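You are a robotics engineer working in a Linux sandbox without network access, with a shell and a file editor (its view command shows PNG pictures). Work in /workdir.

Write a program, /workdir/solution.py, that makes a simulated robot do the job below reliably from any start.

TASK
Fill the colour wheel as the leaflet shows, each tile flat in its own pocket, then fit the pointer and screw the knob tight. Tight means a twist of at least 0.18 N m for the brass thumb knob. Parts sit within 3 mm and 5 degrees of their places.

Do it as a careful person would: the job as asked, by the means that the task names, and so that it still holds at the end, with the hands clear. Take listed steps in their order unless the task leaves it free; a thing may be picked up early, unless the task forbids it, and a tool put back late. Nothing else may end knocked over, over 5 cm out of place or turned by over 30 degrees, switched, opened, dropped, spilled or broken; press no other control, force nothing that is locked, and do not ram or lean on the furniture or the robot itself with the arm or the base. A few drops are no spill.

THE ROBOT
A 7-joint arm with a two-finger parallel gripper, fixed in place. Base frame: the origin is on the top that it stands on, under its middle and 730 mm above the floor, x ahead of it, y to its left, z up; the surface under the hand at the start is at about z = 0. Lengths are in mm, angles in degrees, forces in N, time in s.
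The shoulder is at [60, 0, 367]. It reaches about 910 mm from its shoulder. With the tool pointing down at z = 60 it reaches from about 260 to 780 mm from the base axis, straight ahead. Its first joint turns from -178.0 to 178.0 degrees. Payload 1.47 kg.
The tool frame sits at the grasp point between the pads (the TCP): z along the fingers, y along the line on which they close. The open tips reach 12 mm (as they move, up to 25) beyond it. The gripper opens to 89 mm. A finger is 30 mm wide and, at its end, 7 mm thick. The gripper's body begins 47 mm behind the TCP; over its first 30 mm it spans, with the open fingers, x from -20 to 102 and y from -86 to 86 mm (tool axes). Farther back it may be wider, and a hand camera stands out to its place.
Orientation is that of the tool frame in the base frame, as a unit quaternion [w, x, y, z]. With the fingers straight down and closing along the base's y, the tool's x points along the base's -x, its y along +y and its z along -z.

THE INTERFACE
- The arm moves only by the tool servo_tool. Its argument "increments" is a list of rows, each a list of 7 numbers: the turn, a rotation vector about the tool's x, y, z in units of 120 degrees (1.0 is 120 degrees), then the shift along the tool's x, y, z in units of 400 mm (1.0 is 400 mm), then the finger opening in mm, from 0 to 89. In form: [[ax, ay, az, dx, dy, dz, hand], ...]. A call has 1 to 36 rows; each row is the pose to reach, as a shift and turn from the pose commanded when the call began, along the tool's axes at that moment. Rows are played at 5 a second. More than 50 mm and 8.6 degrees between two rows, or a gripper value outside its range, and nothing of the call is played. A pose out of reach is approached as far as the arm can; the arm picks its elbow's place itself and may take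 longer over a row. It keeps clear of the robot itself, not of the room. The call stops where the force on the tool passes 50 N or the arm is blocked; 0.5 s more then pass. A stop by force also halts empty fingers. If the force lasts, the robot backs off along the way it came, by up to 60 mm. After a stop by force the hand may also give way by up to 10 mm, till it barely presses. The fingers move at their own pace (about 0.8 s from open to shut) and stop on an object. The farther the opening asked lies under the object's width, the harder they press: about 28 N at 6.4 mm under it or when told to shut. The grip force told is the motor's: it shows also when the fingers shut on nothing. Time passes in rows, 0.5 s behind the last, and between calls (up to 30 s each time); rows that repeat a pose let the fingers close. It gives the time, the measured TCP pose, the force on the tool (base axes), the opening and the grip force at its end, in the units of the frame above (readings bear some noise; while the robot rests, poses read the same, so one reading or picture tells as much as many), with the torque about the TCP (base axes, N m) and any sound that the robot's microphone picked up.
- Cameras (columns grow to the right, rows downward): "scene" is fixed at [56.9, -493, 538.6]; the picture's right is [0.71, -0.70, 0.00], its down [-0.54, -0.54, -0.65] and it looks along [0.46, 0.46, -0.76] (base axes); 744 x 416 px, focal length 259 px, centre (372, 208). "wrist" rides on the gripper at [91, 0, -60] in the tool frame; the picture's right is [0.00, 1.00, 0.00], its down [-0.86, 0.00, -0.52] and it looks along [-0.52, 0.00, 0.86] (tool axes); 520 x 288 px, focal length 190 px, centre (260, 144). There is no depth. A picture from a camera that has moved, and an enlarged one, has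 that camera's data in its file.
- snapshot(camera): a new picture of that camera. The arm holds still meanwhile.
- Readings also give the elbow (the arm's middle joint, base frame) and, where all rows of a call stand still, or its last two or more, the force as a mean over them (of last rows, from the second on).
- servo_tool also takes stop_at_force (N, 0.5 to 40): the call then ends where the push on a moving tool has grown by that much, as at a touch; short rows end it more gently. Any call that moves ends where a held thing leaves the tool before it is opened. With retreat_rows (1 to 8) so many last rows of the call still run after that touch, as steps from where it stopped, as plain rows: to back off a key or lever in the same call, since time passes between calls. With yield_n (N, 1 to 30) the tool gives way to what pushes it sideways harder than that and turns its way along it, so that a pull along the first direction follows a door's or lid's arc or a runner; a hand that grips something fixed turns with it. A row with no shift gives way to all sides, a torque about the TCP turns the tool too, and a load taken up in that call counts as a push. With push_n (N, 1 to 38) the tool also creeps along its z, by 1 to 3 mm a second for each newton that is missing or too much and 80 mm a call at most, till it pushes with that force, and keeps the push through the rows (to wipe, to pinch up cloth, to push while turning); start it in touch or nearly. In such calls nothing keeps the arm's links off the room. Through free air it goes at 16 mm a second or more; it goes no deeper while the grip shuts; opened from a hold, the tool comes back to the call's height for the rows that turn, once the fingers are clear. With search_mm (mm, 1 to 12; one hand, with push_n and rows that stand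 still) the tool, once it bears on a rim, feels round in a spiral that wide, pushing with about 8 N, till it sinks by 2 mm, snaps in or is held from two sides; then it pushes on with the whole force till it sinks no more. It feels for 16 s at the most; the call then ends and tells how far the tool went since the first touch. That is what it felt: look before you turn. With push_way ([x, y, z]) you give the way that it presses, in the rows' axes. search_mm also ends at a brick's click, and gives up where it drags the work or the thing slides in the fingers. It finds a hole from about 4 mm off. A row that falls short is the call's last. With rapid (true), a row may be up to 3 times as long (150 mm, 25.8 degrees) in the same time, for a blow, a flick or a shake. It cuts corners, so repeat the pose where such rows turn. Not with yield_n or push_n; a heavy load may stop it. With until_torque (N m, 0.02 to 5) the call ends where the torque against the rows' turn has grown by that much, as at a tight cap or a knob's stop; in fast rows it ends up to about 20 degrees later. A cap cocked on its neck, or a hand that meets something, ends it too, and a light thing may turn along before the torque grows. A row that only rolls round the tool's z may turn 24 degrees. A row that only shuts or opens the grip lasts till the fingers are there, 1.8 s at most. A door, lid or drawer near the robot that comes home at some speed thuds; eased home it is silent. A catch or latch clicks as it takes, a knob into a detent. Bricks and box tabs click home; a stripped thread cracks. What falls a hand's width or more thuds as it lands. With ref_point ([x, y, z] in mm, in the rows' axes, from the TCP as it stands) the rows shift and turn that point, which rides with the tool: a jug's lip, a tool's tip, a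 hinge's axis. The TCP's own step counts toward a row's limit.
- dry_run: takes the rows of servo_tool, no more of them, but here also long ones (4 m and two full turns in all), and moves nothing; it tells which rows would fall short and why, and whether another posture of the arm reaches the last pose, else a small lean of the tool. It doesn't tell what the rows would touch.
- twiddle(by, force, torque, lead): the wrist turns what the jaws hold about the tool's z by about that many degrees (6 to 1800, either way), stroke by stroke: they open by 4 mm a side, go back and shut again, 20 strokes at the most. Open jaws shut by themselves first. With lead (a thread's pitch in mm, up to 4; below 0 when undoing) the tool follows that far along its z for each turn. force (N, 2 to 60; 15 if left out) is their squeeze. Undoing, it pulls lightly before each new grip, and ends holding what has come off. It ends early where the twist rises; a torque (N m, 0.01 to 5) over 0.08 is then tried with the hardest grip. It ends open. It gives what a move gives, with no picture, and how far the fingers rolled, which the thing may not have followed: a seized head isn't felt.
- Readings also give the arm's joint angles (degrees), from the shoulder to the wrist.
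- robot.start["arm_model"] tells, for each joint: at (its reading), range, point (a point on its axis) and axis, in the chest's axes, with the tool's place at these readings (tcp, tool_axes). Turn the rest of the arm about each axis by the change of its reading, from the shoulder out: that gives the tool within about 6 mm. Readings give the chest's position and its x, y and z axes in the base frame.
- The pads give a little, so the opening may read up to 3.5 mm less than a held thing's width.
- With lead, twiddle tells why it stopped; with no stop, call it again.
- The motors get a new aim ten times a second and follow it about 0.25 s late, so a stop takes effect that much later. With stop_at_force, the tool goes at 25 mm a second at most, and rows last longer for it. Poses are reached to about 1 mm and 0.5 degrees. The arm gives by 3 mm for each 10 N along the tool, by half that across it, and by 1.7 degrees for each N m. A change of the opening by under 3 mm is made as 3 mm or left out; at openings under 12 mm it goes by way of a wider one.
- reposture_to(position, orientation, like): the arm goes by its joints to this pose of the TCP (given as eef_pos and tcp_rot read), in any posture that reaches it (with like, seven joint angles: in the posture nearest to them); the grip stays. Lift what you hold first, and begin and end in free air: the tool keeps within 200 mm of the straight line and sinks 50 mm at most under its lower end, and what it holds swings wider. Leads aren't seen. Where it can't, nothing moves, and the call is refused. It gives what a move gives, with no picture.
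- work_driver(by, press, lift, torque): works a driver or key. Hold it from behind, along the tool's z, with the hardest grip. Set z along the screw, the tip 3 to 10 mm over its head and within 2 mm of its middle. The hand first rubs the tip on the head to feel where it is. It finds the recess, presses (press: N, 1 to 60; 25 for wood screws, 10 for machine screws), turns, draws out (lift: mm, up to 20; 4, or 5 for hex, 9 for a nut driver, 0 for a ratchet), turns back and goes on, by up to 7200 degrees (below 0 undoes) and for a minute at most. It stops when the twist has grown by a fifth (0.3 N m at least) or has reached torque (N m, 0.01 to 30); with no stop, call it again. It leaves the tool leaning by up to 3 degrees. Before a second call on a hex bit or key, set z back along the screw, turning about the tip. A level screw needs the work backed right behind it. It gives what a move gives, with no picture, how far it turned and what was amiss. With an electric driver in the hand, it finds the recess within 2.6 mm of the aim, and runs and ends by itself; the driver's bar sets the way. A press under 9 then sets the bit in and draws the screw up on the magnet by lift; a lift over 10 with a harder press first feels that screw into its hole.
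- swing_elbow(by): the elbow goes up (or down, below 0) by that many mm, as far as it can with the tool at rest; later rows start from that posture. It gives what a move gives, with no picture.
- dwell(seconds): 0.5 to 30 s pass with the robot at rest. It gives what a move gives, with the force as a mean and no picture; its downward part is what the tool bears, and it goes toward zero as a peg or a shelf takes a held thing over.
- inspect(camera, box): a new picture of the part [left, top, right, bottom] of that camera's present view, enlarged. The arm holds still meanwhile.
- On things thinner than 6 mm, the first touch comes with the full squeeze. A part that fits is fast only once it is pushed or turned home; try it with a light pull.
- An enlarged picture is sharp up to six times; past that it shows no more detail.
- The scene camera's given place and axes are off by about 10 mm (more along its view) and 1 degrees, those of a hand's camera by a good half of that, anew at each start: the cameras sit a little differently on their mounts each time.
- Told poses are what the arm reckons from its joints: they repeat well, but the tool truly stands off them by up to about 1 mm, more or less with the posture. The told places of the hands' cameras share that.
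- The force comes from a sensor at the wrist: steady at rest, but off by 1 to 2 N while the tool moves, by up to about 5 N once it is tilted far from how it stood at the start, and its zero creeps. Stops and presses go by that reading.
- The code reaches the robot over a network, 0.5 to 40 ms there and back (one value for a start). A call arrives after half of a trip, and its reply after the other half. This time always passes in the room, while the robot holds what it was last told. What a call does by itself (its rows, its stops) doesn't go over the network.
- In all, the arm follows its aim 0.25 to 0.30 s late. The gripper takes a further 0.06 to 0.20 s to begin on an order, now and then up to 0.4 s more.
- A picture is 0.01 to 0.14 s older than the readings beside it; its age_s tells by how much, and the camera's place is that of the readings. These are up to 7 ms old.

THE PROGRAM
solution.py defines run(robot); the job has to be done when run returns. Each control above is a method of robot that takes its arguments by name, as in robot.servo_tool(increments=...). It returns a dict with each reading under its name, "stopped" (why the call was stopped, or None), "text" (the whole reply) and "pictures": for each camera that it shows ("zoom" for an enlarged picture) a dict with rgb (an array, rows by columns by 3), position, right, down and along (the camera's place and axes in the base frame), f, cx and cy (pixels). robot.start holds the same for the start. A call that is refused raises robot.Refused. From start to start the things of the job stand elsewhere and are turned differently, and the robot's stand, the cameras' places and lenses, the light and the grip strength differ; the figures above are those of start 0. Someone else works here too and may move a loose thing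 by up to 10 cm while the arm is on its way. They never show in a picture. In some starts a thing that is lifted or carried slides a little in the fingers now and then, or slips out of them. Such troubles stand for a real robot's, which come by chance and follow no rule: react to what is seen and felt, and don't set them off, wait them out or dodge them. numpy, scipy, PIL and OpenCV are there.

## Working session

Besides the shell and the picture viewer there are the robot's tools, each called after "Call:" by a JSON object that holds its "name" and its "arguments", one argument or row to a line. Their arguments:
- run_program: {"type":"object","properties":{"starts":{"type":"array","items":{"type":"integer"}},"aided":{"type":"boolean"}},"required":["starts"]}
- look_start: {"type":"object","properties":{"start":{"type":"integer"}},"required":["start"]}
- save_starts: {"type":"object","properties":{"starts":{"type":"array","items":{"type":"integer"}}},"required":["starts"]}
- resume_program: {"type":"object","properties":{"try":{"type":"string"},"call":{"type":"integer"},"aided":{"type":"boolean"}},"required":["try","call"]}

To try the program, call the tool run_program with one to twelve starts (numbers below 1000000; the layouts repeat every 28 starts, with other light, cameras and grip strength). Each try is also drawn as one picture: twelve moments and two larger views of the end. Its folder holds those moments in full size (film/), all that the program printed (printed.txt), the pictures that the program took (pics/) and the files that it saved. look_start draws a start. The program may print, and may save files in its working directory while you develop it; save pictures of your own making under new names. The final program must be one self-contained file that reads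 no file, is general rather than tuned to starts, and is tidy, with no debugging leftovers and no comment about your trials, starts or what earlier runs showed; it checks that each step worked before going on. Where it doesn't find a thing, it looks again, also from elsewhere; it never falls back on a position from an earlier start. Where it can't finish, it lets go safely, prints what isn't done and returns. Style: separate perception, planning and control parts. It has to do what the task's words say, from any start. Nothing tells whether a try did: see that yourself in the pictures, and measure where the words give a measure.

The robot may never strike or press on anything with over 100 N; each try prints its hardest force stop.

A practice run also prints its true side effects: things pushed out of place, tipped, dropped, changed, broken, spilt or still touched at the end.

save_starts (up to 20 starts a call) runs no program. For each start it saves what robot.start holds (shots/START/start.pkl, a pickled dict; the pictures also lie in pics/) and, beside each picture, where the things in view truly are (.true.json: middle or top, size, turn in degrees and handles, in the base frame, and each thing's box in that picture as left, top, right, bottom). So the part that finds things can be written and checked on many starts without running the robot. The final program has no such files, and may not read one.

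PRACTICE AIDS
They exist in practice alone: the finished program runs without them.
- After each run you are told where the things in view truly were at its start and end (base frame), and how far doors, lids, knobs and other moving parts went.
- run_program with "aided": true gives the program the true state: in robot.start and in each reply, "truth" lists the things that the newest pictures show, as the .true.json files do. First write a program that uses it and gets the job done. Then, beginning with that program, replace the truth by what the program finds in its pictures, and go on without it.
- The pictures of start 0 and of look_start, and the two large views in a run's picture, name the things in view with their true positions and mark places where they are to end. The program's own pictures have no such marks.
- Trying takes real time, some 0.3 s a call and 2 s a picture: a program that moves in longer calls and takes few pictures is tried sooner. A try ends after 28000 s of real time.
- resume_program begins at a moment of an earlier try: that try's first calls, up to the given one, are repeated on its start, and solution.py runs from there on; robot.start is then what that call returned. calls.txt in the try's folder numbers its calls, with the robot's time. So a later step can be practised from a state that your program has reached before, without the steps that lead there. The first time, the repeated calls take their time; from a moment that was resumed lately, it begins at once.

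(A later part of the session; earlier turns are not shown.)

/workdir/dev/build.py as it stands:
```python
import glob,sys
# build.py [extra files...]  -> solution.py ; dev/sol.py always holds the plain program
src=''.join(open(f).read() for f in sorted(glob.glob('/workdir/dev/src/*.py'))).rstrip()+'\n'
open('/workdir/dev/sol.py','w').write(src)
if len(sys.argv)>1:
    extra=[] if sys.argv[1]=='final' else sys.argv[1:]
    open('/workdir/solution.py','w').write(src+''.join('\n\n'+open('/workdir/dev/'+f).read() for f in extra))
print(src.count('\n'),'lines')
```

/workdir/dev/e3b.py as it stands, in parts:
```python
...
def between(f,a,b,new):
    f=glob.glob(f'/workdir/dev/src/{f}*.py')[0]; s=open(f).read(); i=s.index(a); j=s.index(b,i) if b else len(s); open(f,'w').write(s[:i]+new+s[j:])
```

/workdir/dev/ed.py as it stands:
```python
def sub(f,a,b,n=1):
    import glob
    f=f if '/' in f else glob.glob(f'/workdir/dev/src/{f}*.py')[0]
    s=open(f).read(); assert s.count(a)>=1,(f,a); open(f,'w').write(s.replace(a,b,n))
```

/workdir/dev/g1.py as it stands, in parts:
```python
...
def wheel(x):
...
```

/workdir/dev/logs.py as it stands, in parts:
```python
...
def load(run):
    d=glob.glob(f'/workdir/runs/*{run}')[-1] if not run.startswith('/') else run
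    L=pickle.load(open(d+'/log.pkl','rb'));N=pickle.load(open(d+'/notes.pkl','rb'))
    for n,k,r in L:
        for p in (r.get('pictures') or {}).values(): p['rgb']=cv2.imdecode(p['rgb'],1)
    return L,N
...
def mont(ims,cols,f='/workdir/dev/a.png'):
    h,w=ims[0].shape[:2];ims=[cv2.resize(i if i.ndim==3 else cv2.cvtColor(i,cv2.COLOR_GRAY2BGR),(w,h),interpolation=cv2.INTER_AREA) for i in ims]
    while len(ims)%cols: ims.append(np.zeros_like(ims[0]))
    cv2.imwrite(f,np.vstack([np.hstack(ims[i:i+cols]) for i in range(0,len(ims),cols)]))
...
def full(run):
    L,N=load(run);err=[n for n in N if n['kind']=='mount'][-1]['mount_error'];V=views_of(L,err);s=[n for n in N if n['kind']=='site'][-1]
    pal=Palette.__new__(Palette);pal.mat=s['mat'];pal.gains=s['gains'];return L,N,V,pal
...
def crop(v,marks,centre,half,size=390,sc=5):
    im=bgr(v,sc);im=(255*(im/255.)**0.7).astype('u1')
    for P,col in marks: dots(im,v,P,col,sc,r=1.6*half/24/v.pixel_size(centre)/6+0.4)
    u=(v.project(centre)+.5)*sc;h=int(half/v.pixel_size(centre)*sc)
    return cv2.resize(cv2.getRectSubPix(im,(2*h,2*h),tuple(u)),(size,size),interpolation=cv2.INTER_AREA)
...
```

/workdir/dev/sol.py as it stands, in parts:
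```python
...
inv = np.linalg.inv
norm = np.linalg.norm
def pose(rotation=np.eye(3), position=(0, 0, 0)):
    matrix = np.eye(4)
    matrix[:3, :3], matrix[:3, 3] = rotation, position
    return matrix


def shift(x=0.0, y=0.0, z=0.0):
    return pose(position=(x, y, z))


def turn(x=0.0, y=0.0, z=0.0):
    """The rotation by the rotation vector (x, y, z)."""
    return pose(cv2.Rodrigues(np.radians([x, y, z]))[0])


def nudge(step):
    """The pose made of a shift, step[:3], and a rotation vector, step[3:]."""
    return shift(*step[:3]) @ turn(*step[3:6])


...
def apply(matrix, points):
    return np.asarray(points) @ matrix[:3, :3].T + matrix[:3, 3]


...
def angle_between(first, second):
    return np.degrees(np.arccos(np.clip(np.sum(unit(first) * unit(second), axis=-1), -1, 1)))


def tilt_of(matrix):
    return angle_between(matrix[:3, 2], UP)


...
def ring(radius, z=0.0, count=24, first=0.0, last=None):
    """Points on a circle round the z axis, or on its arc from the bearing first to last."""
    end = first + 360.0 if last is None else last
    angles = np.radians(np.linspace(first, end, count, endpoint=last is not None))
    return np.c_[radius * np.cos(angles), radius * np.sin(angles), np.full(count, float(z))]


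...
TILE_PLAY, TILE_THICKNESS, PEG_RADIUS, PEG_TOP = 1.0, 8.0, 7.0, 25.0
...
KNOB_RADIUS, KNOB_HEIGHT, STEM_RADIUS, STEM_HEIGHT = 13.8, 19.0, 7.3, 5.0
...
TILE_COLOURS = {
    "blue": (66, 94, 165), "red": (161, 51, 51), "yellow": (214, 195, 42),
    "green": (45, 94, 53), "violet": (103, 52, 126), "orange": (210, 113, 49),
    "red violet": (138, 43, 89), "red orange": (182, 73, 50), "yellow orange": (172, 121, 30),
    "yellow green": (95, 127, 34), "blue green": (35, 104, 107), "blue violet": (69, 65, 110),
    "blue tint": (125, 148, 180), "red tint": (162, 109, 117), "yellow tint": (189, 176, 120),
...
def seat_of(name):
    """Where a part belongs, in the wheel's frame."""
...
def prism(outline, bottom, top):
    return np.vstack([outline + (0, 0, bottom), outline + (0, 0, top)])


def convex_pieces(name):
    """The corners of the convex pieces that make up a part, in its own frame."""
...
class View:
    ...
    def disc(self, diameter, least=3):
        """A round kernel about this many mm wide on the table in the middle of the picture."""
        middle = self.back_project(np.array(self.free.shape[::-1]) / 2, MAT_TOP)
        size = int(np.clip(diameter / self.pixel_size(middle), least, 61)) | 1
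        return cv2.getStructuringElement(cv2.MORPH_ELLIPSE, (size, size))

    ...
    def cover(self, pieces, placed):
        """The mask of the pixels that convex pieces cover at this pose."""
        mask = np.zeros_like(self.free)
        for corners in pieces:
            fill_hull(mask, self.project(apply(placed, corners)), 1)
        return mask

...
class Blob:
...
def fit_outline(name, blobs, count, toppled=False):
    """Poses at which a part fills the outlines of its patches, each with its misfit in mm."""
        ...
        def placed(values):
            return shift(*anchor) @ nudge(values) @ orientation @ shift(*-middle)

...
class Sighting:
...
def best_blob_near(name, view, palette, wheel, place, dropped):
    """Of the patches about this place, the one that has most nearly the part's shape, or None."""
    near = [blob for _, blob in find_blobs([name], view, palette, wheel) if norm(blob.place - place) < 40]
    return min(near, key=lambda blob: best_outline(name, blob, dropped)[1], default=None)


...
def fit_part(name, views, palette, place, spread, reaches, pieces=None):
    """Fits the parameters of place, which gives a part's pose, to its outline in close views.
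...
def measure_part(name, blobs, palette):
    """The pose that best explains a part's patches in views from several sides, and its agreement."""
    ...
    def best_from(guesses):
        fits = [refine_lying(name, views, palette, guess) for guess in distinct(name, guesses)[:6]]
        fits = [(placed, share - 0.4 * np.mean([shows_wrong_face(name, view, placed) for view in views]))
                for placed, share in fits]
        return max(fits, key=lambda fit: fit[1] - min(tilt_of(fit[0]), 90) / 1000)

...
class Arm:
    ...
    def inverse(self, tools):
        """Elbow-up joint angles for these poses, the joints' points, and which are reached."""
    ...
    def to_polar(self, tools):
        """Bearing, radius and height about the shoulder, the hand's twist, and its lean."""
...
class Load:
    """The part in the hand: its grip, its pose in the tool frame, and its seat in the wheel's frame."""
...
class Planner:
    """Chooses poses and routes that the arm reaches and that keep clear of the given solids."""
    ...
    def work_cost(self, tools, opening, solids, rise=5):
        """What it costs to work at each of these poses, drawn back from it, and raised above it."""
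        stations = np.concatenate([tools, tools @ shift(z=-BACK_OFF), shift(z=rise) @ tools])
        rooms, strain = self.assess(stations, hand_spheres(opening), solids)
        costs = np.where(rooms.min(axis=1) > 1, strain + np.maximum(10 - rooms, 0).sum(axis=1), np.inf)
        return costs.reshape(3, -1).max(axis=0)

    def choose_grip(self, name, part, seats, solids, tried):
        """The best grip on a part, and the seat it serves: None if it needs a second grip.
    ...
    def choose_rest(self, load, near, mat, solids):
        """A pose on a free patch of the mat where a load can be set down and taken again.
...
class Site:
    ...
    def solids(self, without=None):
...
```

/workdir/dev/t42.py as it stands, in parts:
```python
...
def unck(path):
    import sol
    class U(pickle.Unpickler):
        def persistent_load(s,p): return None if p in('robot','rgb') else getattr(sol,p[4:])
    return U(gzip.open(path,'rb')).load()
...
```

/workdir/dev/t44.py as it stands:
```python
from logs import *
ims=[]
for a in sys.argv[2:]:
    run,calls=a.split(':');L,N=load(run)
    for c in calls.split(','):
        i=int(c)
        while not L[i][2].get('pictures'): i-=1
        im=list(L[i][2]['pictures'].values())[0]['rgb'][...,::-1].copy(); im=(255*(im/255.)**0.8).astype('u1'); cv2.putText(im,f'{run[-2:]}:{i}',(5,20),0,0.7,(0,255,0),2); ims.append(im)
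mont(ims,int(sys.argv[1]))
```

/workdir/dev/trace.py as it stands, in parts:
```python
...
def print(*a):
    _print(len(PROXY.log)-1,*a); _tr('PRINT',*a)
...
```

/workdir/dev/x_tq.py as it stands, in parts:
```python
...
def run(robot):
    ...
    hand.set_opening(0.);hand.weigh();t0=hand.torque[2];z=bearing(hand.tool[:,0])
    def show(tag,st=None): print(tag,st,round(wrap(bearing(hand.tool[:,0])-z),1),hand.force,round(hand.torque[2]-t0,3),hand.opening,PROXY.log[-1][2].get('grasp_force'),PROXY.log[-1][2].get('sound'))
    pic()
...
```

View /workdir/dev/a.png

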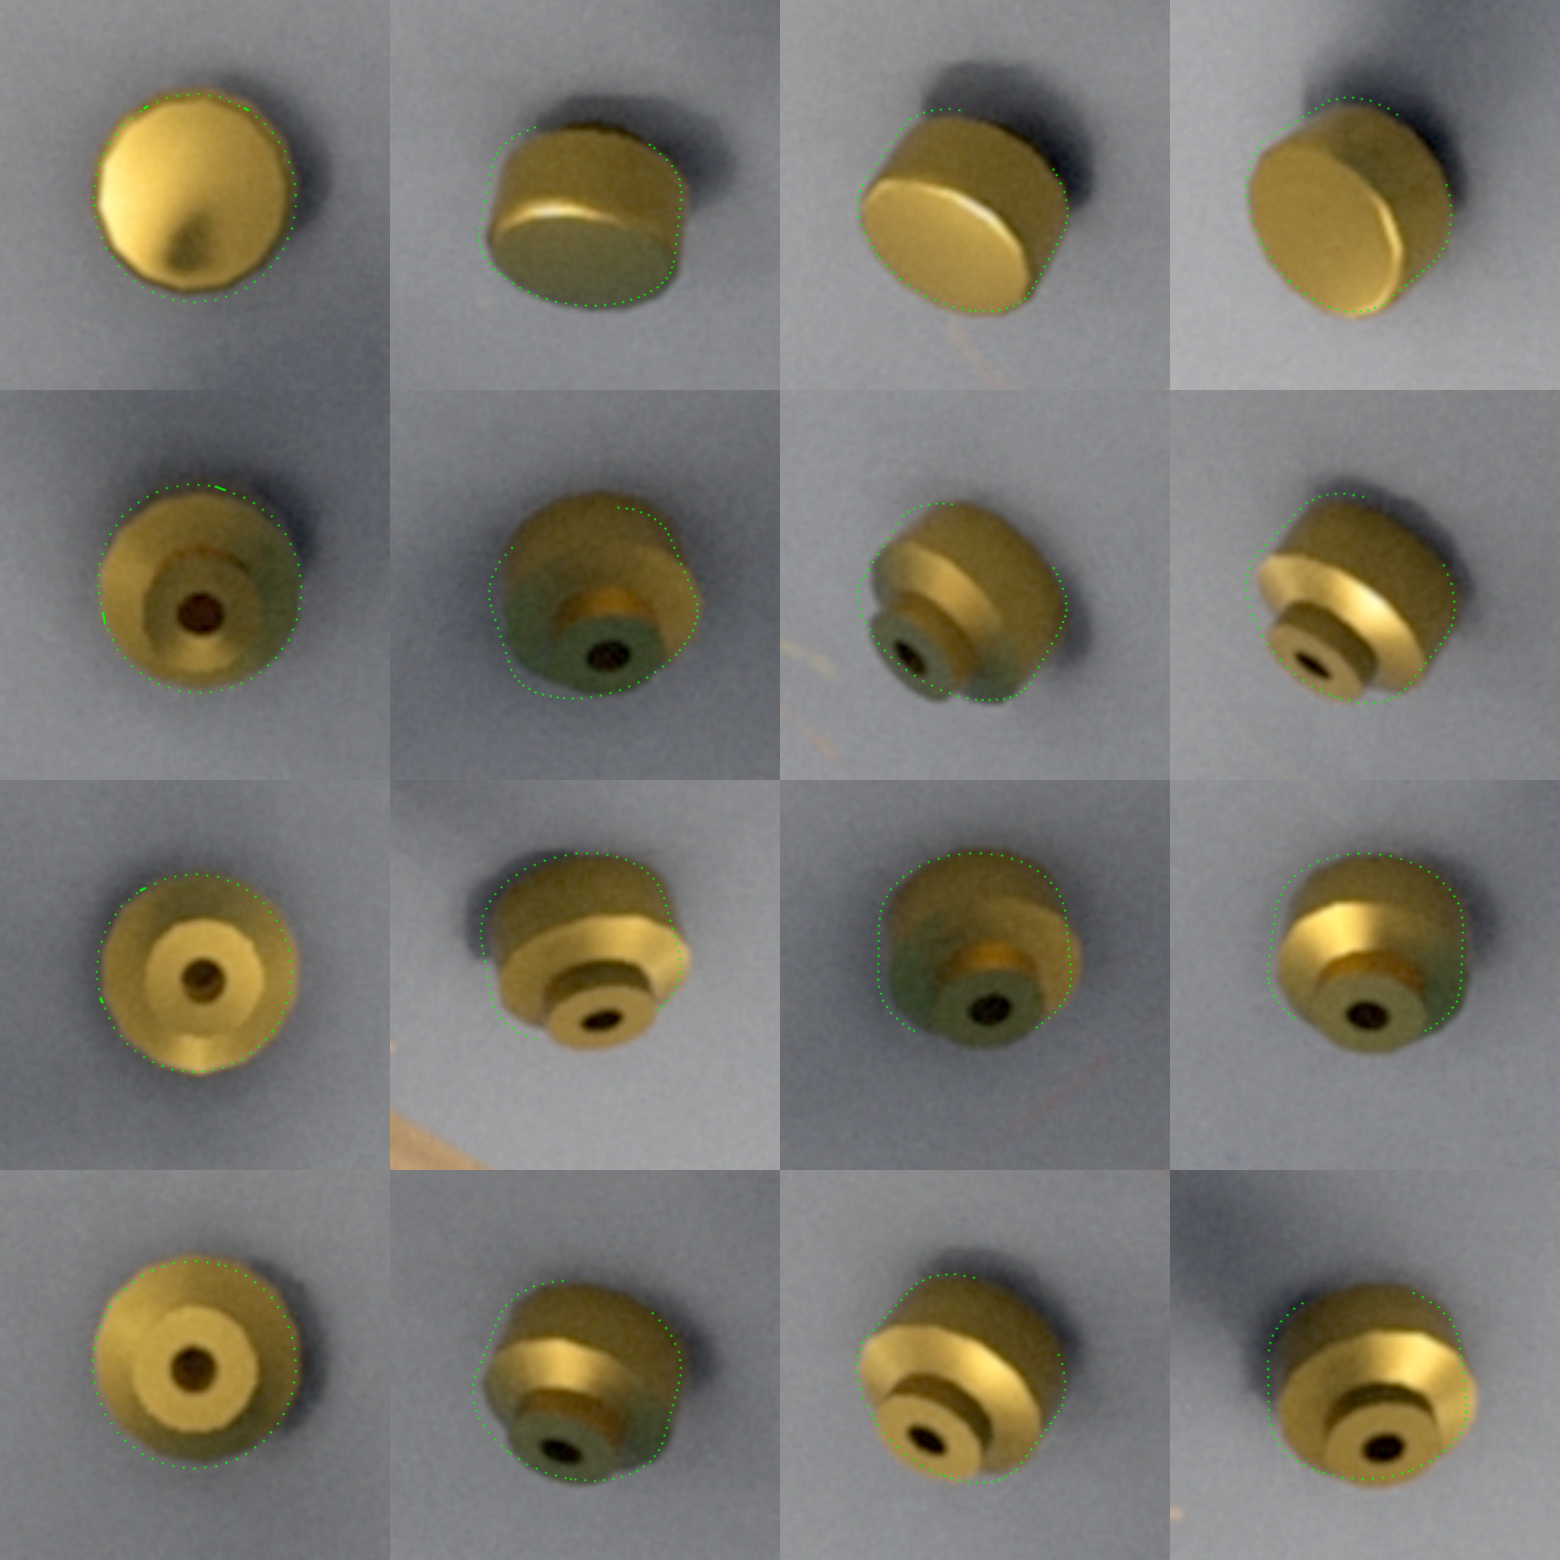

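```bash
cd /workdir/dev; cat > t52.py <<'E'
from logs import *
import sol
L,N,V,pal=full('027_start63')
sets=[]
for c in (567,589,600,614,633,655,666,680):
    n=[n for n in N if n['kind']=='measure' and n['call']==c][-1]
    idx=[i for i in sorted(V) if i<=c and L[i][0]=='inspect'][-4:]
    mid=apply(n['pose'],(0,0,10));sets.append(([V[i] for i in idx],shift(mid[0],mid[1],31)@turn(x=180)))
def mk(hb,cb,sr,R,H,cr):
    return [np.vstack([prism(ring(R),hb,H-1.0),ring(R-1.0,H),ring(cr,cb)]),prism(ring(sr),0,cb)]
def ev(p):
    pcs=mk(*p);sh=[];zs=[]
    for views,g in sets:
        pp,s=fit_part('knob',views,pal,lambda st:g@nudge(st),(5,5,3,1,1,0.1),(4,2,1.2,0.8),pcs)
        sh.append(s);zs.append(pp[2,3])
    return np.mean(sh),np.mean(zs)
p=[8.0,4.0,7.3,13.8,19.0,7.3];best=ev(p);print(p,best)
for it in range(2):
  for k,ds in ((0,(-1,1,2)),(1,(-1,1)),(2,(-.4,.4)),(3,(-.3,.3)),(4,(-1,1)),(5,(1,2))):
    for d in ds:
        q=list(p);q[k]+=d/(1+it);r=ev(q)
        if r[0]>best[0]: p,best=q,r;print(p,best)
pcs=mk(*p);ims=[]
for views,g in sets[:3]:
    pp,s=fit_part('knob',views,pal,lambda st:g@nudge(st),(5,5,3,1,1,0.1),(4,2,1.2,0.8),pcs)
    for v in views: ims.append(crop(v,[(apply(pp,np.vstack(pcs)),(0,255,0))],apply(pp,(0,0,8)),22))
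mont(ims,4)
E
time python t52.py
```

```text
[8.0, 4.0, 7.3, 13.8, 19.0, 7.3] (np.float64(0.8290336963863634), np.float64(31.190141954771352))
[7.5, 4.0, 7.3, 13.8, 19.0, 7.3] (np.float64(0.8342812114403011), np.float64(30.74273119960934))
[7.5, 4.5, 7.3, 13.8, 19.0, 7.3] (np.float64(0.8356978854392506), np.float64(30.748971293867072))
[7.5, 4.5, 7.5, 13.8, 19.0, 7.3] (np.float64(0.8357496737348868), np.float64(30.639253583225482))
[7.5, 4.5, 7.5, 13.65, 19.0, 7.3] (np.float64(0.851128668926543), np.float64(31.073644801591747))
real	0m38.686s
user	0m37.243s
sys	0m1.697s
```

View /workdir/dev/a.png

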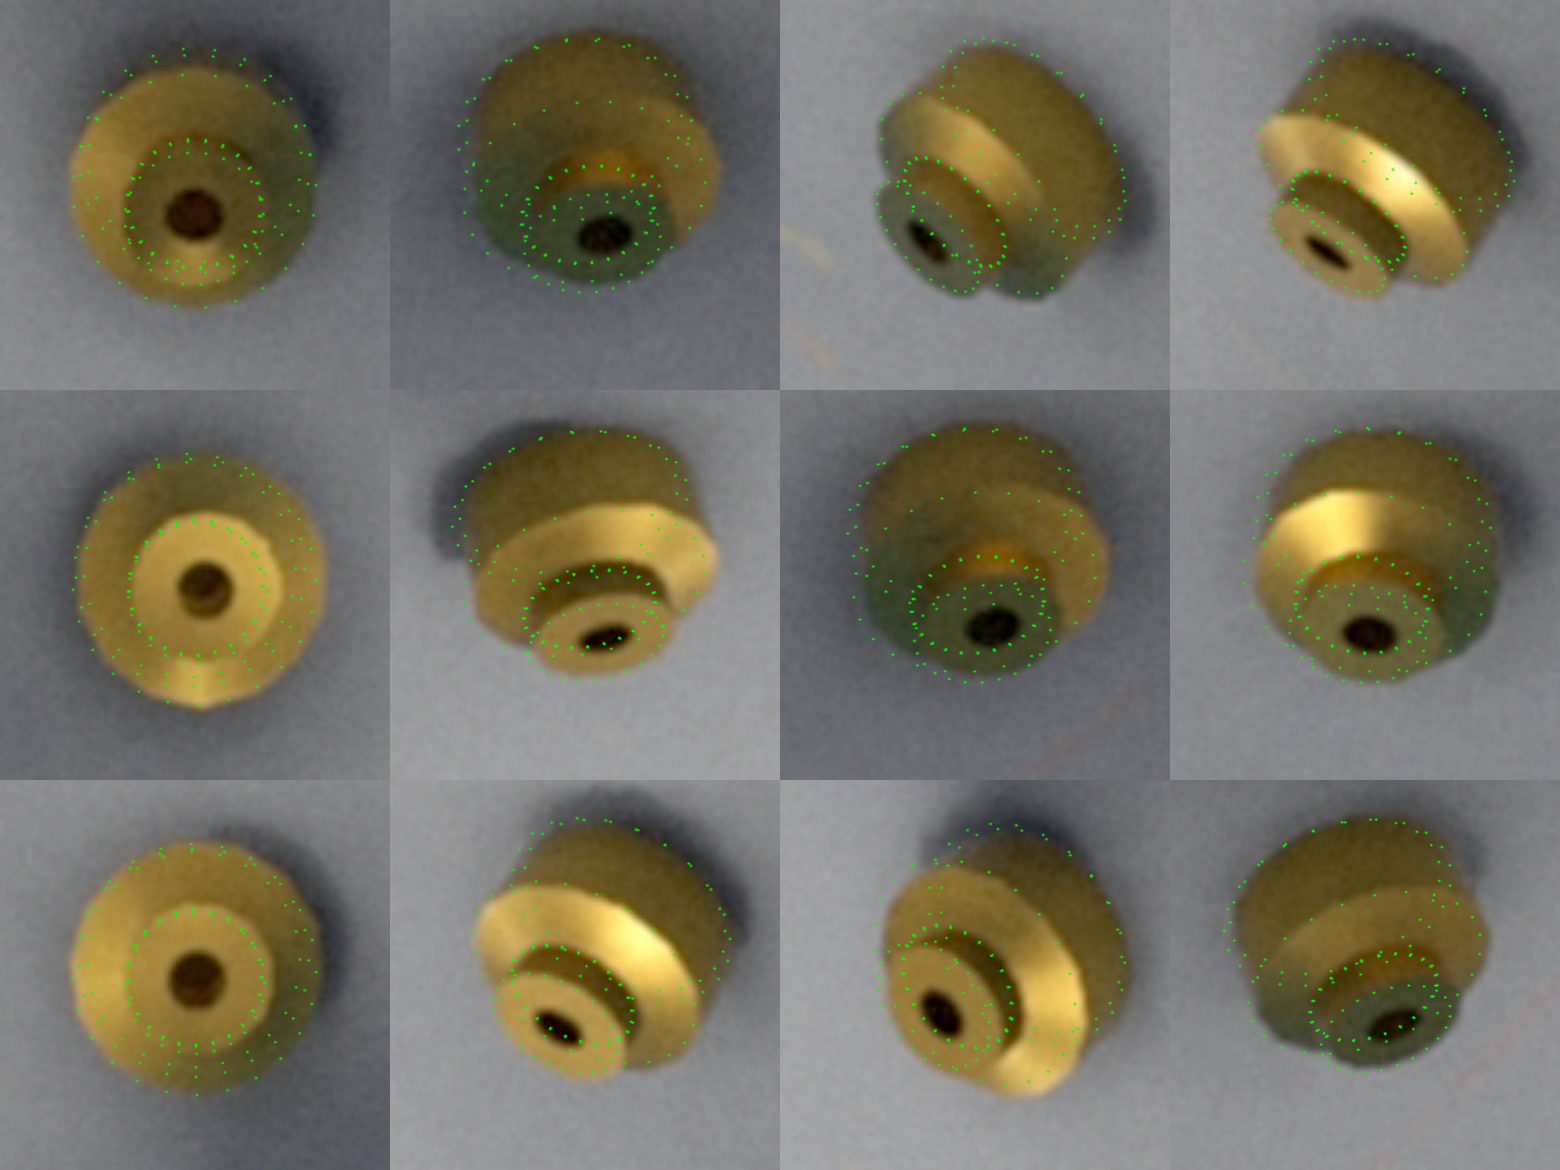

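```bash
cd /workdir/dev; cat > t53.py <<'E'
from logs import *
runs=[os.path.basename(d) for d in sorted(glob.glob('/workdir/runs/02[47]_start*'))] if (os:=__import__('os')) else 0
for run in runs:
    try: L,N,V,pal=full(run)
    except Exception as e: print(run,e);continue
    for n in N:
        if n['kind']=='measure' and n['name']=='knob':
            c=n['call'];idx=[i for i in sorted(V) if i<=c and L[i][0]=='inspect'][-4:];o=[]
            for i in idx:
                v=V[i];g=np.log(cv2.GaussianBlur(v.rgb[...,1],(0,0),1.0)+5)
                bh=cv2.morphologyEx(g,cv2.MORPH_BLACKHAT,v.disc(9))
                m=cv2.erode(v.cover(convex_pieces('knob'),n['pose']),v.disc(5))&v.free
                o.append('%3.0f:%.2f'%(angle_between(n['pose'][:3,2],v.eye-n['pose'][:3,3]),bh[m>0].max() if m.any() else -1))
            print(run,c,'tilt %3.0f z %4.1f sh %.2f'%(tilt_of(n['pose']),n['pose'][2,3],n['share']),' '.join(o))
E
python t53.py
```

```text
024_start1 83 tilt  22 z  3.8 sh 0.48  14:0.24  35:0.34  55:0.39  54:0.35
024_start1 94 tilt  22 z  3.2 sh 0.60  19:0.70  20:0.33  40:0.49  55:0.42
024_start1 115 tilt   6 z 12.2 sh 0.65   9:0.19  53:0.39  58:0.52  54:1.01
024_start1 140 tilt   5 z 11.7 sh 0.65   3:0.21  48:0.45  49:0.49  51:0.66
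024_start12 66 tilt  55 z  7.2 sh 0.76  49:0.36  20:0.42  65:0.59  64:0.42
024_start12 88 tilt  47 z 17.7 sh 0.82  37:0.33  86:1.31  55:0.45  19:0.38
024_start12 110 tilt   1 z 11.4 sh 0.97   7:0.13  54:0.29  44:0.25  42:0.47
024_start24 63 tilt  12 z  0.6 sh 0.48   6:0.88  41:0.51  45:0.66  50:1.67
024_start24 72 tilt  97 z 13.9 sh 0.66 102:0.66  99:1.05  56:0.31  72:0.60
024_start24 95 tilt   3 z 11.8 sh 0.90   5:0.17  42:0.23  45:0.32  41:0.66
024_start24 109 tilt   1 z 11.5 sh 0.73  17:0.32  42:0.61  43:0.14  53:0.23
024_start29 66 tilt  18 z  2.3 sh 0.85  10:0.05  45:0.32  36:0.27  52:0.46
024_start29 88 tilt   2 z 11.6 sh 0.94   6:0.38  52:0.54  50:0.53  49:0.55
024_start3 74 tilt  17 z  2.0 sh 0.88  18:0.50  33:0.25  35:0.32  52:0.45
024_start3 95 tilt   0 z 11.3 sh 0.95  18:0.30  42:0.38  65:1.15  43:0.39
024_start6 58 tilt   1 z 12.0 sh 0.95   8:0.36  48:0.78  42:0.59  58:0.86
027_start58 521 tilt   2 z 11.8 sh 0.96   8:0.16  48:0.63  42:0.56  52:0.43
027_start60 526 tilt  20 z  2.7 sh 0.84  16:0.43  31:0.41  49:0.39  58:1.35
027_start60 551 tilt   1 z 11.4 sh 0.99   6:0.08  41:0.38  51:0.62  47:0.50
027_start61 491 tilt   1 z 11.7 sh 0.97   7:0.25  51:0.42  48:0.50  41:0.36
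027_start63 547 tilt   1 z 11.0 sh 0.94   5:0.55  52:0.53  49:0.55  43:0.37
027_start63 567 tilt  14 z  7.9 sh 0.69   8:1.66  51:1.91  55:1.67  47:1.75
027_start63 589 tilt 174 z 31.1 sh 0.85 174:1.94 129:2.32 130:1.92 128:2.31
027_start63 600 tilt 175 z 30.5 sh 0.84 178:1.98 128:2.71 128:2.81 124:1.51
027_start63 614 tilt   7 z  7.1 sh 0.77   2:2.20  44:2.10  47:2.75  46:2.81
027_start63 633 tilt  16 z  8.3 sh 0.65   9:2.92  55:1.77  59:1.57  47:1.40
027_start63 655 tilt 174 z 30.6 sh 0.85 173:1.89 127:2.37 131:1.77 129:2.38
027_start63 666 tilt 175 z 30.9 sh 0.83 176:1.97 132:2.92 129:2.79 122:1.54
027_start63 680 tilt   7 z  7.0 sh 0.74   3:2.30  45:2.00  45:2.81  44:2.71
027_start63 717 tilt  86 z 55.5 sh 0.73  80:0.84  38:0.59  52:0.41 132:2.45
027_start66 570 tilt   1 z 10.9 sh 0.96   6:0.22  51:0.49  47:0.49  53:0.44
027_start67 544 tilt  17 z  2.6 sh 0.91  19:0.54  34:0.32  29:0.55  53:0.33
027_start67 565 tilt   1 z 11.8 sh 0.97  17:0.35  44:0.43  62:1.18  43:0.34
027_start69 532 tilt   1 z 11.7 sh 0.95   9:0.32  44:0.57  52:0.39  42:0.42
```

```bash
cd /workdir/dev; cat > e58.py <<'E'
from ed import sub
sub('20','KNOB_RADIUS, KNOB_HEIGHT, STEM_RADIUS, STEM_HEIGHT = 13.8, 19.0, 7.3, 5.0','KNOB_RADIUS, KNOB_HEIGHT, STEM_RADIUS, STEM_HEIGHT = 13.8, 19.0, 7.6, 4.2')
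sub('20','''        head = [prism(ring(KNOB_RADIUS), STEM_HEIGHT + 1.5, KNOB_HEIGHT - 1.2),
                prism(ring(KNOB_RADIUS - 1.4), STEM_HEIGHT, KNOB_HEIGHT)]
''','''        head = [ring(STEM_RADIUS, STEM_HEIGHT), prism(ring(KNOB_RADIUS), STEM_HEIGHT + 3.3, KNOB_HEIGHT - 1.2),
                ring(KNOB_RADIUS - 1.4, KNOB_HEIGHT)]
''')
sub('36','''    """Whether a view has fine print where a tile at this pose would show its plain back, or the reverse."""
    facing = angle_between(placed[:3, 2], view.eye - placed[:3, 3])
    if name not in TILE_COLOURS or 60 < facing < 120:
        return False
''','''    """Whether a view shows the other face of a part than it would at this pose.

    A tile has fine print on its front only, and the knob its dark bore underneath only.
    """
    facing = angle_between(placed[:3, 2], view.eye - placed[:3, 3])
    if name == "pointer" or (90 if name == "knob" else 60) < facing < 120:
        return False
    if name == "knob":
        levels = np.log(cv2.GaussianBlur(view.rgb[..., 1], (0, 0), 1.0) + 5)
        pits = cv2.morphologyEx(levels, cv2.MORPH_BLACKHAT, view.disc(9)) > 1.25
        inside = cv2.erode(view.cover(convex_pieces(name), placed), view.disc(5)) & view.free
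        return pits[inside > 0].any() == (facing < 90)
''')
sub('40','''{"pointer": (), "knob": (45, 60, 75, 90, 125)}.get(name, (-38, 45))''','''{"pointer": (), "knob": (45, 60, 75, 90, 125, 135, 150)}.get(
        name, (-38, 45, 60, 75))''')
sub('40','''        tool = (shift(z=handle.height) @ turn(z=spin)''','''        height = handle.height if pitch <= 90 else KNOB_HEIGHT - handle.height
        tool = (shift(z=height) @ turn(z=spin)''')
sub('60','ATTEMPTS = 8','ATTEMPTS = 12')
E
PYTHONPATH=. python e58.py; python build.py; cat > t54.py <<'E'
from logs import *
import os,time
runs=[os.path.basename(d) for d in sorted(glob.glob('/workdir/runs/'+sys.argv[1]))]
for run in runs:
    L,N,V,pal=full(run);wheel=[n for n in N if n['kind']=='mount'][-1]['wheel']
    for n in N:
        if n['kind']=='measure' and n['name']=='knob':
            c=n['call'];idx=[i for i in sorted(V) if i<=c and L[i][0]=='inspect'][-4:]
            bl=[best_blob_near('knob',V[i],pal,wheel,apply(n['pose'],(0,0,10)),False) for i in idx];bl=[b for b in bl if b]
            t=time.time();p,s=measure_part('knob',bl,pal);low=apply(p,np.vstack(convex_pieces('knob')))[:,2].min()
            print(run,c,len(bl),'tilt %3.0f z %4.1f sh %.2f'%(tilt_of(n['pose']),n['pose'][2,3],n['share']),'-> tilt %3.0f z %4.1f sh %.2f low %.1f'%(tilt_of(p),p[2,3],s,low),apply(inv(pal.mat),p[:3,3])[:2].round(),'%.1fs'%(time.time()-t))
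E
python t54.py '02[47]_start*'
```

```text
2046 lines
024_start1 83 4 tilt  22 z  3.8 sh 0.48 -> tilt  19 z  2.3 sh 0.80 low -0.2 [289. 180.] 2.3s
024_start1 94 4 tilt  22 z  3.2 sh 0.60 -> tilt  18 z  1.1 sh 0.79 low -1.2 [288. 180.] 2.2s
024_start1 115 4 tilt   6 z 12.2 sh 0.65 -> tilt   3 z 11.4 sh 0.85 low 11.0 [299. 141.] 2.1s
024_start1 140 4 tilt   5 z 11.7 sh 0.65 -> tilt   1 z 11.3 sh 0.83 low 11.1 [299. 141.] 2.0s
024_start12 66 4 tilt  55 z  7.2 sh 0.76 -> tilt  55 z  6.9 sh 0.86 low -0.2 [242. 179.] 1.2s
024_start12 88 4 tilt  47 z 17.7 sh 0.82 -> tilt  48 z 17.2 sh 0.87 low 11.5 [-158.  122.] 1.6s
024_start12 110 4 tilt   1 z 11.4 sh 0.97 -> tilt   3 z 10.6 sh 0.98 low 10.2 [-159.  140.] 1.9s
024_start24 63 4 tilt  12 z  0.6 sh 0.48 -> tilt  93 z 13.4 sh 0.82 low -1.4 [353. 180.] 2.0s
024_start24 72 4 tilt  97 z 13.9 sh 0.66 -> tilt  94 z 13.3 sh 0.85 low -1.6 [353. 180.] 2.0s
024_start24 95 4 tilt   3 z 11.8 sh 0.90 -> tilt   1 z 11.1 sh 0.96 low 11.0 [-161.  120.] 1.5s
024_start24 109 4 tilt   1 z 11.5 sh 0.73 -> tilt   1 z 11.2 sh 0.97 low 11.1 [-131.  113.] 1.4s
024_start29 66 4 tilt  18 z  2.3 sh 0.85 -> tilt  21 z  2.3 sh 0.89 low -0.4 [285. 182.] 1.3s
024_start29 88 4 tilt   2 z 11.6 sh 0.94 -> tilt   2 z 11.2 sh 0.92 low 10.9 [301. 140.] 1.4s
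024_start3 74 4 tilt  17 z  2.0 sh 0.88 -> tilt  21 z  2.1 sh 0.91 low -0.7 [448.  49.] 1.5s
024_start3 95 4 tilt   0 z 11.3 sh 0.95 -> tilt   1 z 11.0 sh 0.98 low 10.9 [401.  60.] 1.3s
024_start6 58 4 tilt   1 z 12.0 sh 0.95 -> tilt   1 z 11.5 sh 0.97 low 11.3 [228. 167.] 1.5s
027_start58 521 4 tilt   2 z 11.8 sh 0.96 -> tilt   4 z 11.6 sh 0.97 low 11.1 [206. 115.] 1.3s
027_start60 526 4 tilt  20 z  2.7 sh 0.84 -> tilt  19 z  2.7 sh 0.70 low 0.2 [242. 184.] 2.0s
027_start60 551 4 tilt   1 z 11.4 sh 0.99 -> tilt   3 z 11.5 sh 0.97 low 11.2 [300. 140.] 1.8s
027_start61 491 4 tilt   1 z 11.7 sh 0.97 -> tilt   1 z 11.9 sh 0.93 low 11.7 [212. 147.] 1.3s
027_start63 547 4 tilt   1 z 11.0 sh 0.94 -> tilt   3 z 10.7 sh 0.90 low 10.2 [276.  45.] 1.9s
027_start63 567 4 tilt  14 z  7.9 sh 0.69 -> tilt  93 z 19.3 sh 0.49 low 4.6 [333.  76.] 1.8s
027_start63 589 4 tilt 174 z 31.1 sh 0.85 -> tilt 178 z 31.2 sh 0.92 low 11.8 [321. 119.] 1.9s
027_start63 600 4 tilt 175 z 30.5 sh 0.84 -> tilt 126 z 25.7 sh 0.55 low 4.0 [329. 125.] 1.4s
027_start63 614 4 tilt   7 z  7.1 sh 0.77 -> tilt 135 z 26.8 sh 0.80 low 4.5 [328. 125.] 1.8s
027_start63 633 4 tilt  16 z  8.3 sh 0.65 -> tilt 109 z 22.9 sh 0.42 low 4.1 [332. 116.] 1.8s
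027_start63 655 4 tilt 174 z 30.6 sh 0.85 -> tilt 179 z 30.9 sh 0.94 low 11.6 [342. 140.] 1.3s
027_start63 666 4 tilt 175 z 30.9 sh 0.83 -> tilt 129 z 26.4 sh 0.59 low 4.5 [349. 146.] 1.6s
027_start63 680 4 tilt   7 z  7.0 sh 0.74 -> tilt 133 z 26.9 sh 0.80 low 4.7 [349. 146.] 1.8s
027_start63 717 3 tilt  86 z 55.5 sh 0.73 -> tilt  93 z 57.2 sh 0.79 low 42.5 [ 19. -25.] 1.5s
027_start66 570 4 tilt   1 z 10.9 sh 0.96 -> tilt   3 z 10.6 sh 0.93 low 10.3 [420.  21.] 2.2s
027_start67 544 4 tilt  17 z  2.6 sh 0.91 -> tilt  19 z  2.7 sh 0.87 low 0.2 [449.  14.] 1.7s
027_start67 565 4 tilt   1 z 11.8 sh 0.97 -> tilt   1 z 11.6 sh 0.97 low 11.4 [400.  21.] 1.7s
027_start69 532 4 tilt   1 z 11.7 sh 0.95 -> tilt   1 z 11.6 sh 0.92 low 11.4 [263. 146.] 1.9s
```

```bash
cd /workdir/dev; cat > e59.py <<'E'
from e3b import between
between('36','''    if name in TILE_COLOURS and (share < 0.8 or tilt_of(part) > 25):''','''def refine_seated''','''    if name == "pointer" or (share >= 0.8 and tilt_of(part) <= 25):
        return part, share
    if name == "knob":
        on_its_head = shift(*apply(part, (0, 0, KNOB_HEIGHT / 2))) @ turn(x=180) @ shift(z=-KNOB_HEIGHT / 2)
        return best_from([on_its_head, part])
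    flipped = part @ shift(z=TILE_THICKNESS) @ turn(x=180)
    return best_from([part, flipped] + [guess for guess, _ in fit_outline(name, blobs, 24, toppled=True)])


''')
E
cat e3b.py; PYTHONPATH=. python e59.py; python build.py; grep -n -A22 "^def measure_part" sol.py; python t54.py '027_start63'; python t54.py '024_start24'
```

```text
import glob
def between(f,a,b,new):
    f=glob.glob(f'/workdir/dev/src/{f}*.py')[0]; s=open(f).read(); i=s.index(a); j=s.index(b,i) if b else len(s); open(f,'w').write(s[:i]+new+s[j:])
2049 lines
922:def measure_part(name, blobs, palette):
923-    """The pose that best explains a part's patches in views from several sides, and its agreement."""
924-    views = [blob.view for blob in blobs]
925-
926-    def best_from(guesses):
927-        fits = [refine_lying(name, views, palette, guess) for guess in distinct(name, guesses)[:6]]
928-        fits = [(placed, share - 0.4 * np.mean([shows_wrong_face(name, view, placed) for view in views]))
929-                for placed, share in fits]
930-        return max(fits, key=lambda fit: fit[1] - min(tilt_of(fit[0]), 90) / 1000)
931-
932-    part, share = best_from([guess for guess, _ in fit_outline(name, blobs, 50 if name == "knob" else 8)])
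933-    if name == "pointer" or (share >= 0.8 and tilt_of(part) <= 25):
934-        return part, share
935-    if name == "knob":
936-        on_its_head = shift(*apply(part, (0, 0, KNOB_HEIGHT / 2))) @ turn(x=180) @ shift(z=-KNOB_HEIGHT / 2)
937-        return best_from([on_its_head, part])
938-    flipped = part @ shift(z=TILE_THICKNESS) @ turn(x=180)
939-    return best_from([part, flipped] + [guess for guess, _ in fit_outline(name, blobs, 24, toppled=True)])
940-
941-
942-def refine_seated(name, view, palette, seat):
943-    """The pose of a part near its seat; of a tile, only what stands above the walls is matched."""
944-    pieces = convex_pieces(name)
027_start63 547 4 tilt   1 z 11.0 sh 0.94 -> tilt   3 z 10.7 sh 0.90 low 10.2 [276.  45.] 1.8s
027_start63 567 4 tilt  14 z  7.9 sh 0.69 -> tilt 179 z 30.6 sh 0.91 low 11.4 [330.  64.] 2.1s
027_start63 589 4 tilt 174 z 31.1 sh 0.85 -> tilt 179 z 31.3 sh 0.92 low 12.0 [321. 119.] 1.5s
027_start63 600 4 tilt 175 z 30.5 sh 0.84 -> tilt 179 z 30.7 sh 0.93 low 11.6 [321. 120.] 1.6s
027_start63 614 4 tilt   7 z  7.1 sh 0.77 -> tilt 179 z 30.7 sh 0.89 low 11.6 [321. 119.] 1.6s
027_start63 633 4 tilt  16 z  8.3 sh 0.65 -> tilt 179 z 30.8 sh 0.92 low 11.5 [327. 107.] 1.6s
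027_start63 655 4 tilt 174 z 30.6 sh 0.85 -> tilt 179 z 30.9 sh 0.94 low 11.7 [342. 140.] 1.5s
027_start63 666 4 tilt 175 z 30.9 sh 0.83 -> tilt 180 z 31.0 sh 0.90 low 11.9 [342. 141.] 1.9s
027_start63 680 4 tilt   7 z  7.0 sh 0.74 -> tilt 179 z 30.9 sh 0.91 low 11.7 [342. 140.] 1.9s
027_start63 717 3 tilt  86 z 55.5 sh 0.73 -> tilt  93 z 57.2 sh 0.79 low 42.5 [ 19. -25.] 1.3s
024_start24 63 4 tilt  12 z  0.6 sh 0.48 -> tilt  94 z 13.6 sh 0.81 low -1.3 [353. 180.] 2.0s
024_start24 72 4 tilt  97 z 13.9 sh 0.66 -> tilt  94 z 13.2 sh 0.84 low -1.6 [353. 180.] 1.6s
024_start24 95 4 tilt   3 z 11.8 sh 0.90 -> tilt   1 z 11.1 sh 0.96 low 11.0 [-161.  120.] 1.4s
024_start24 109 4 tilt   1 z 11.5 sh 0.73 -> tilt   1 z 11.2 sh 0.97 low 11.1 [-131.  113.] 1.4s
```

```bash
cd /workdir/dev; ls ../runs/027_start65 ../runs/027_start63 | grep ck_ | tr '\n' ' '; cat > t55.py <<'E'
from t42 import *
def note(run,c):
    L,N=load(run);return [n for n in N if n['kind']=='measure' and n['call']==c][-1]
def show(job,name,part):
    job.planner=Planner(job.arm);site=job.site;S=site.solids(name)
    try:
        g,seat=job.planner.choose_grip(name,part,[site.wheel@seat_of(name)],S,[])
        print(name,'pitch',round(180-tilt_of(g.pose)),job.arm.to_polar((part@g.pose)[None])[0].round(),'cost',job.planner.work_cost((part@g.pose)[None],g.opening,S),job.arm.inverse((part@g.pose)[None])[0].round())
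        load=Load(name,g,inv(g.pose));rest=job.planner.choose_rest(load,part[:3,3],site.mat,S);print(' rest',rest[:3,3],tilt_of(rest),job.arm.to_polar((rest@g.pose)[None])[0].round())
    except Setback as e: print(e)
job=unck(glob.glob('/workdir/runs/027_start65/ck_200_*')[0]);p=note('027_start65',242)['pose'];print(p[:3,2]);show(job,'red orange',p)
job=unck(glob.glob('/workdir/runs/027_start63/ck_538_*')[0]);p=note('027_start63',589)['pose'];show(job,'knob',p)
p=note('027_start63',717)['pose'];show(job,'knob',p);print(apply(inv(job.site.wheel),p[:3,3]),inv(job.site.wheel)[:3,:3]@p[:3,2])
E
python t55.py; python t44.py 2 027_start63:691,711,714,717
```

```text
ck_115_violet.pkl ck_136_orange.pkl ck_149_orange.pkl ck_174_red_violet.pkl ck_198_red_orange.pkl ck_218_yellow_orange.pkl ck_238_yellow_green.pkl ck_259_blue_green.pkl ck_25_blue.pkl ck_283_blue_violet.pkl ck_304_blue_tint.pkl ck_324_red_tint.pkl ck_384_yellow_tint.pkl ck_406_green_tint.pkl ck_426_violet_tint.pkl ck_467_orange_tint.pkl ck_46_red.pkl ck_507_pointer.pkl ck_538_knob.pkl ck_556_knob.pkl ck_591_knob.pkl ck_602_knob.pkl ck_623_knob.pkl ck_657_knob.pkl ck_668_knob.pkl ck_68_yellow.pkl ck_693_thread.pkl ck_700_knob.pkl ck_91_green.pkl ck_137_violet.pkl ck_159_orange.pkl ck_180_red_violet.pkl ck_200_red_orange.pkl ck_204_red_orange.pkl ck_208_red_orange.pkl ck_215_red_orange.pkl ck_220_red_orange.pkl ck_224_red_orange.pkl ck_230_red_orange.pkl ck_237_red_orange.pkl ck_23_blue.pkl ck_50_red.pkl ck_72_yellow.pkl ck_95_green.pkl [0.3  0.28 0.91]
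red orange pitch 60 [ 23. 822.  49.   8.  -1. -37.] cost [0.61] [[24. 82. -2. 46. -1. 14. -6.]]
 rest [585.84 230.01  13.85] 4.999999999999992 [ 23. 575.  53.  97.  55.   7.]
knob pitch 150 [-59. 406.  39.  68. -22.   9.] cost [12.25] [[-40.  33. -11. 129. -26.  35. -36.]]
 rest [ 216.15 -392.31   27.25] 95.0 [-69. 425.  41. 119.  48.  27.]
no grip on the knob is in reach
[-26.16 -17.12  43.52] [-0.69  0.72  0.07]
```

View /workdir/dev/a.png

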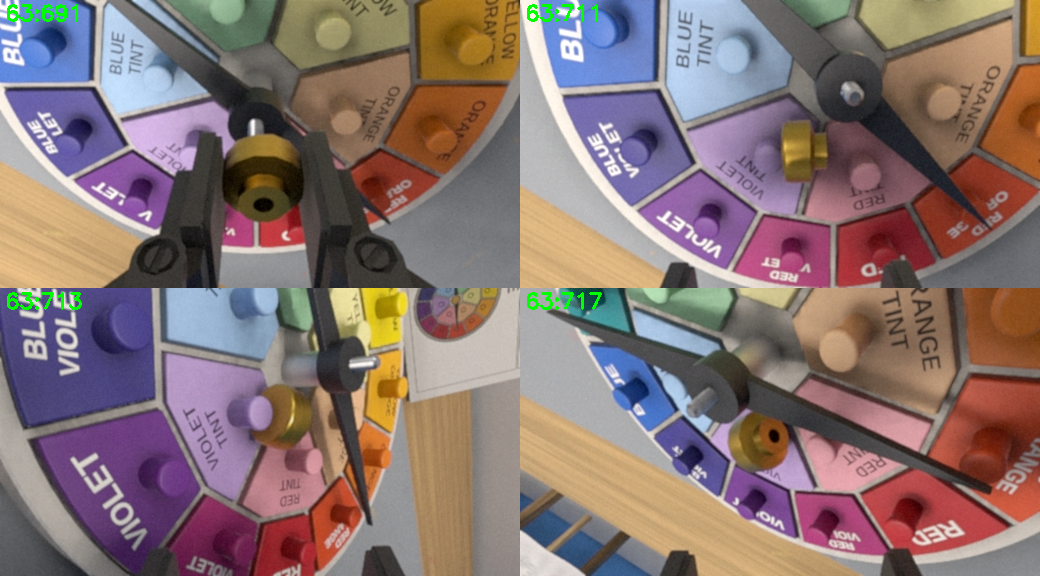

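```bash
cd /workdir/dev; cat > t56.py <<'E'
from logs import *
import os
for d in sorted(glob.glob('/workdir/runs/'+sys.argv[1])):
    try: L=pickle.load(open(d+'/log.pkl','rb'));N=pickle.load(open(d+'/notes.pkl','rb'))
    except Exception: continue
    for i,(n,k,r) in enumerate(L):
        if 'left the tool' in (r.get('stopped') or '') :
            j=i
            while j>0 and not ('opening' in L[j][2] and L[j][2]['grasp_force']<1 and j<i): j-=1
            P=[x[2] for x in L[j+1:i] if 'eef_pos' in x[2]]
            if not P: continue
            w=[x for x in N if x['kind']=='wheel' and x['call']<=i] or [dict(pose=x['wheel']) for x in N if x['kind']=='mount']
            m=[x for x in N if x['kind']=='measure' and x['call']<=i]
            print(os.path.basename(d),i,m[-1]['name'] if m else '', 'calls since',i-j,'dt %.1f'%(r['time_s']-P[0]['time_s']),'moved %.0f'%norm(np.subtract(r['eef_pos'],P[0]['eef_pos'])[:2]),'z %.0f'%r['eef_pos'][2],'from wheel %.0f'%norm(r['eef_pos'][:2]-w[-1]['pose'][:2,3]) if w else '',r['stopped'][:18])
E
python t56.py '0[12]*_start*'
```

```text
015_start3 700 orange tint calls since 2 dt 3.8 moved 35 z 209 from wheel 48 stopped in row 4: 
022_start34 560 knob calls since 2 dt 1.7 moved 36 z 130 from wheel 246 stopped in row 4: 
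022_start34 670 knob calls since 33 dt 55.8 moved 84 z 156 from wheel 8 stopped in row 6: 
022_start40 290 blue violet calls since 2 dt 2.1 moved 59 z 137 from wheel 335 stopped in row 7: 
022_start48 68 red calls since 2 dt 4.5 moved 238 z 138 from wheel 55 stopped in row 20:
022_start48 331 blue green calls since 2 dt 2.5 moved 71 z 141 from wheel 347 stopped in row 6: 
022_start48 631 knob calls since 42 dt 69.2 moved 259 z 127 from wheel 197 stopped in row 3: 
022_start52 300 blue violet calls since 2 dt 3.2 moved 116 z 137 from wheel 280 stopped in row 11:
025_start10 304 orange tint calls since 2 dt 2.7 moved 82 z 137 from wheel 154 stopped in row 10:
026_start17 254 orange tint calls since 2 dt 2.4 moved 35 z 141 from wheel 187 stopped in row 9: 
027_start63 145 orange calls since 2 dt 2.4 moved 197 z 143 from wheel 184 stopped in row 9: 
027_start63 552 knob calls since 2 dt 1.7 moved 6 z 130 from wheel 273 stopped in row 5: 
027_start63 619 knob calls since 2 dt 1.9 moved 85 z 132 from wheel 257 stopped in row 7: 
027_start66 159 orange calls since 2 dt 6.8 moved 338 z 140 from wheel 92 stopped in row 14:
027_start69 210 red orange calls since 2 dt 2.5 moved 101 z 141 from wheel 305 stopped in row 7: 
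```

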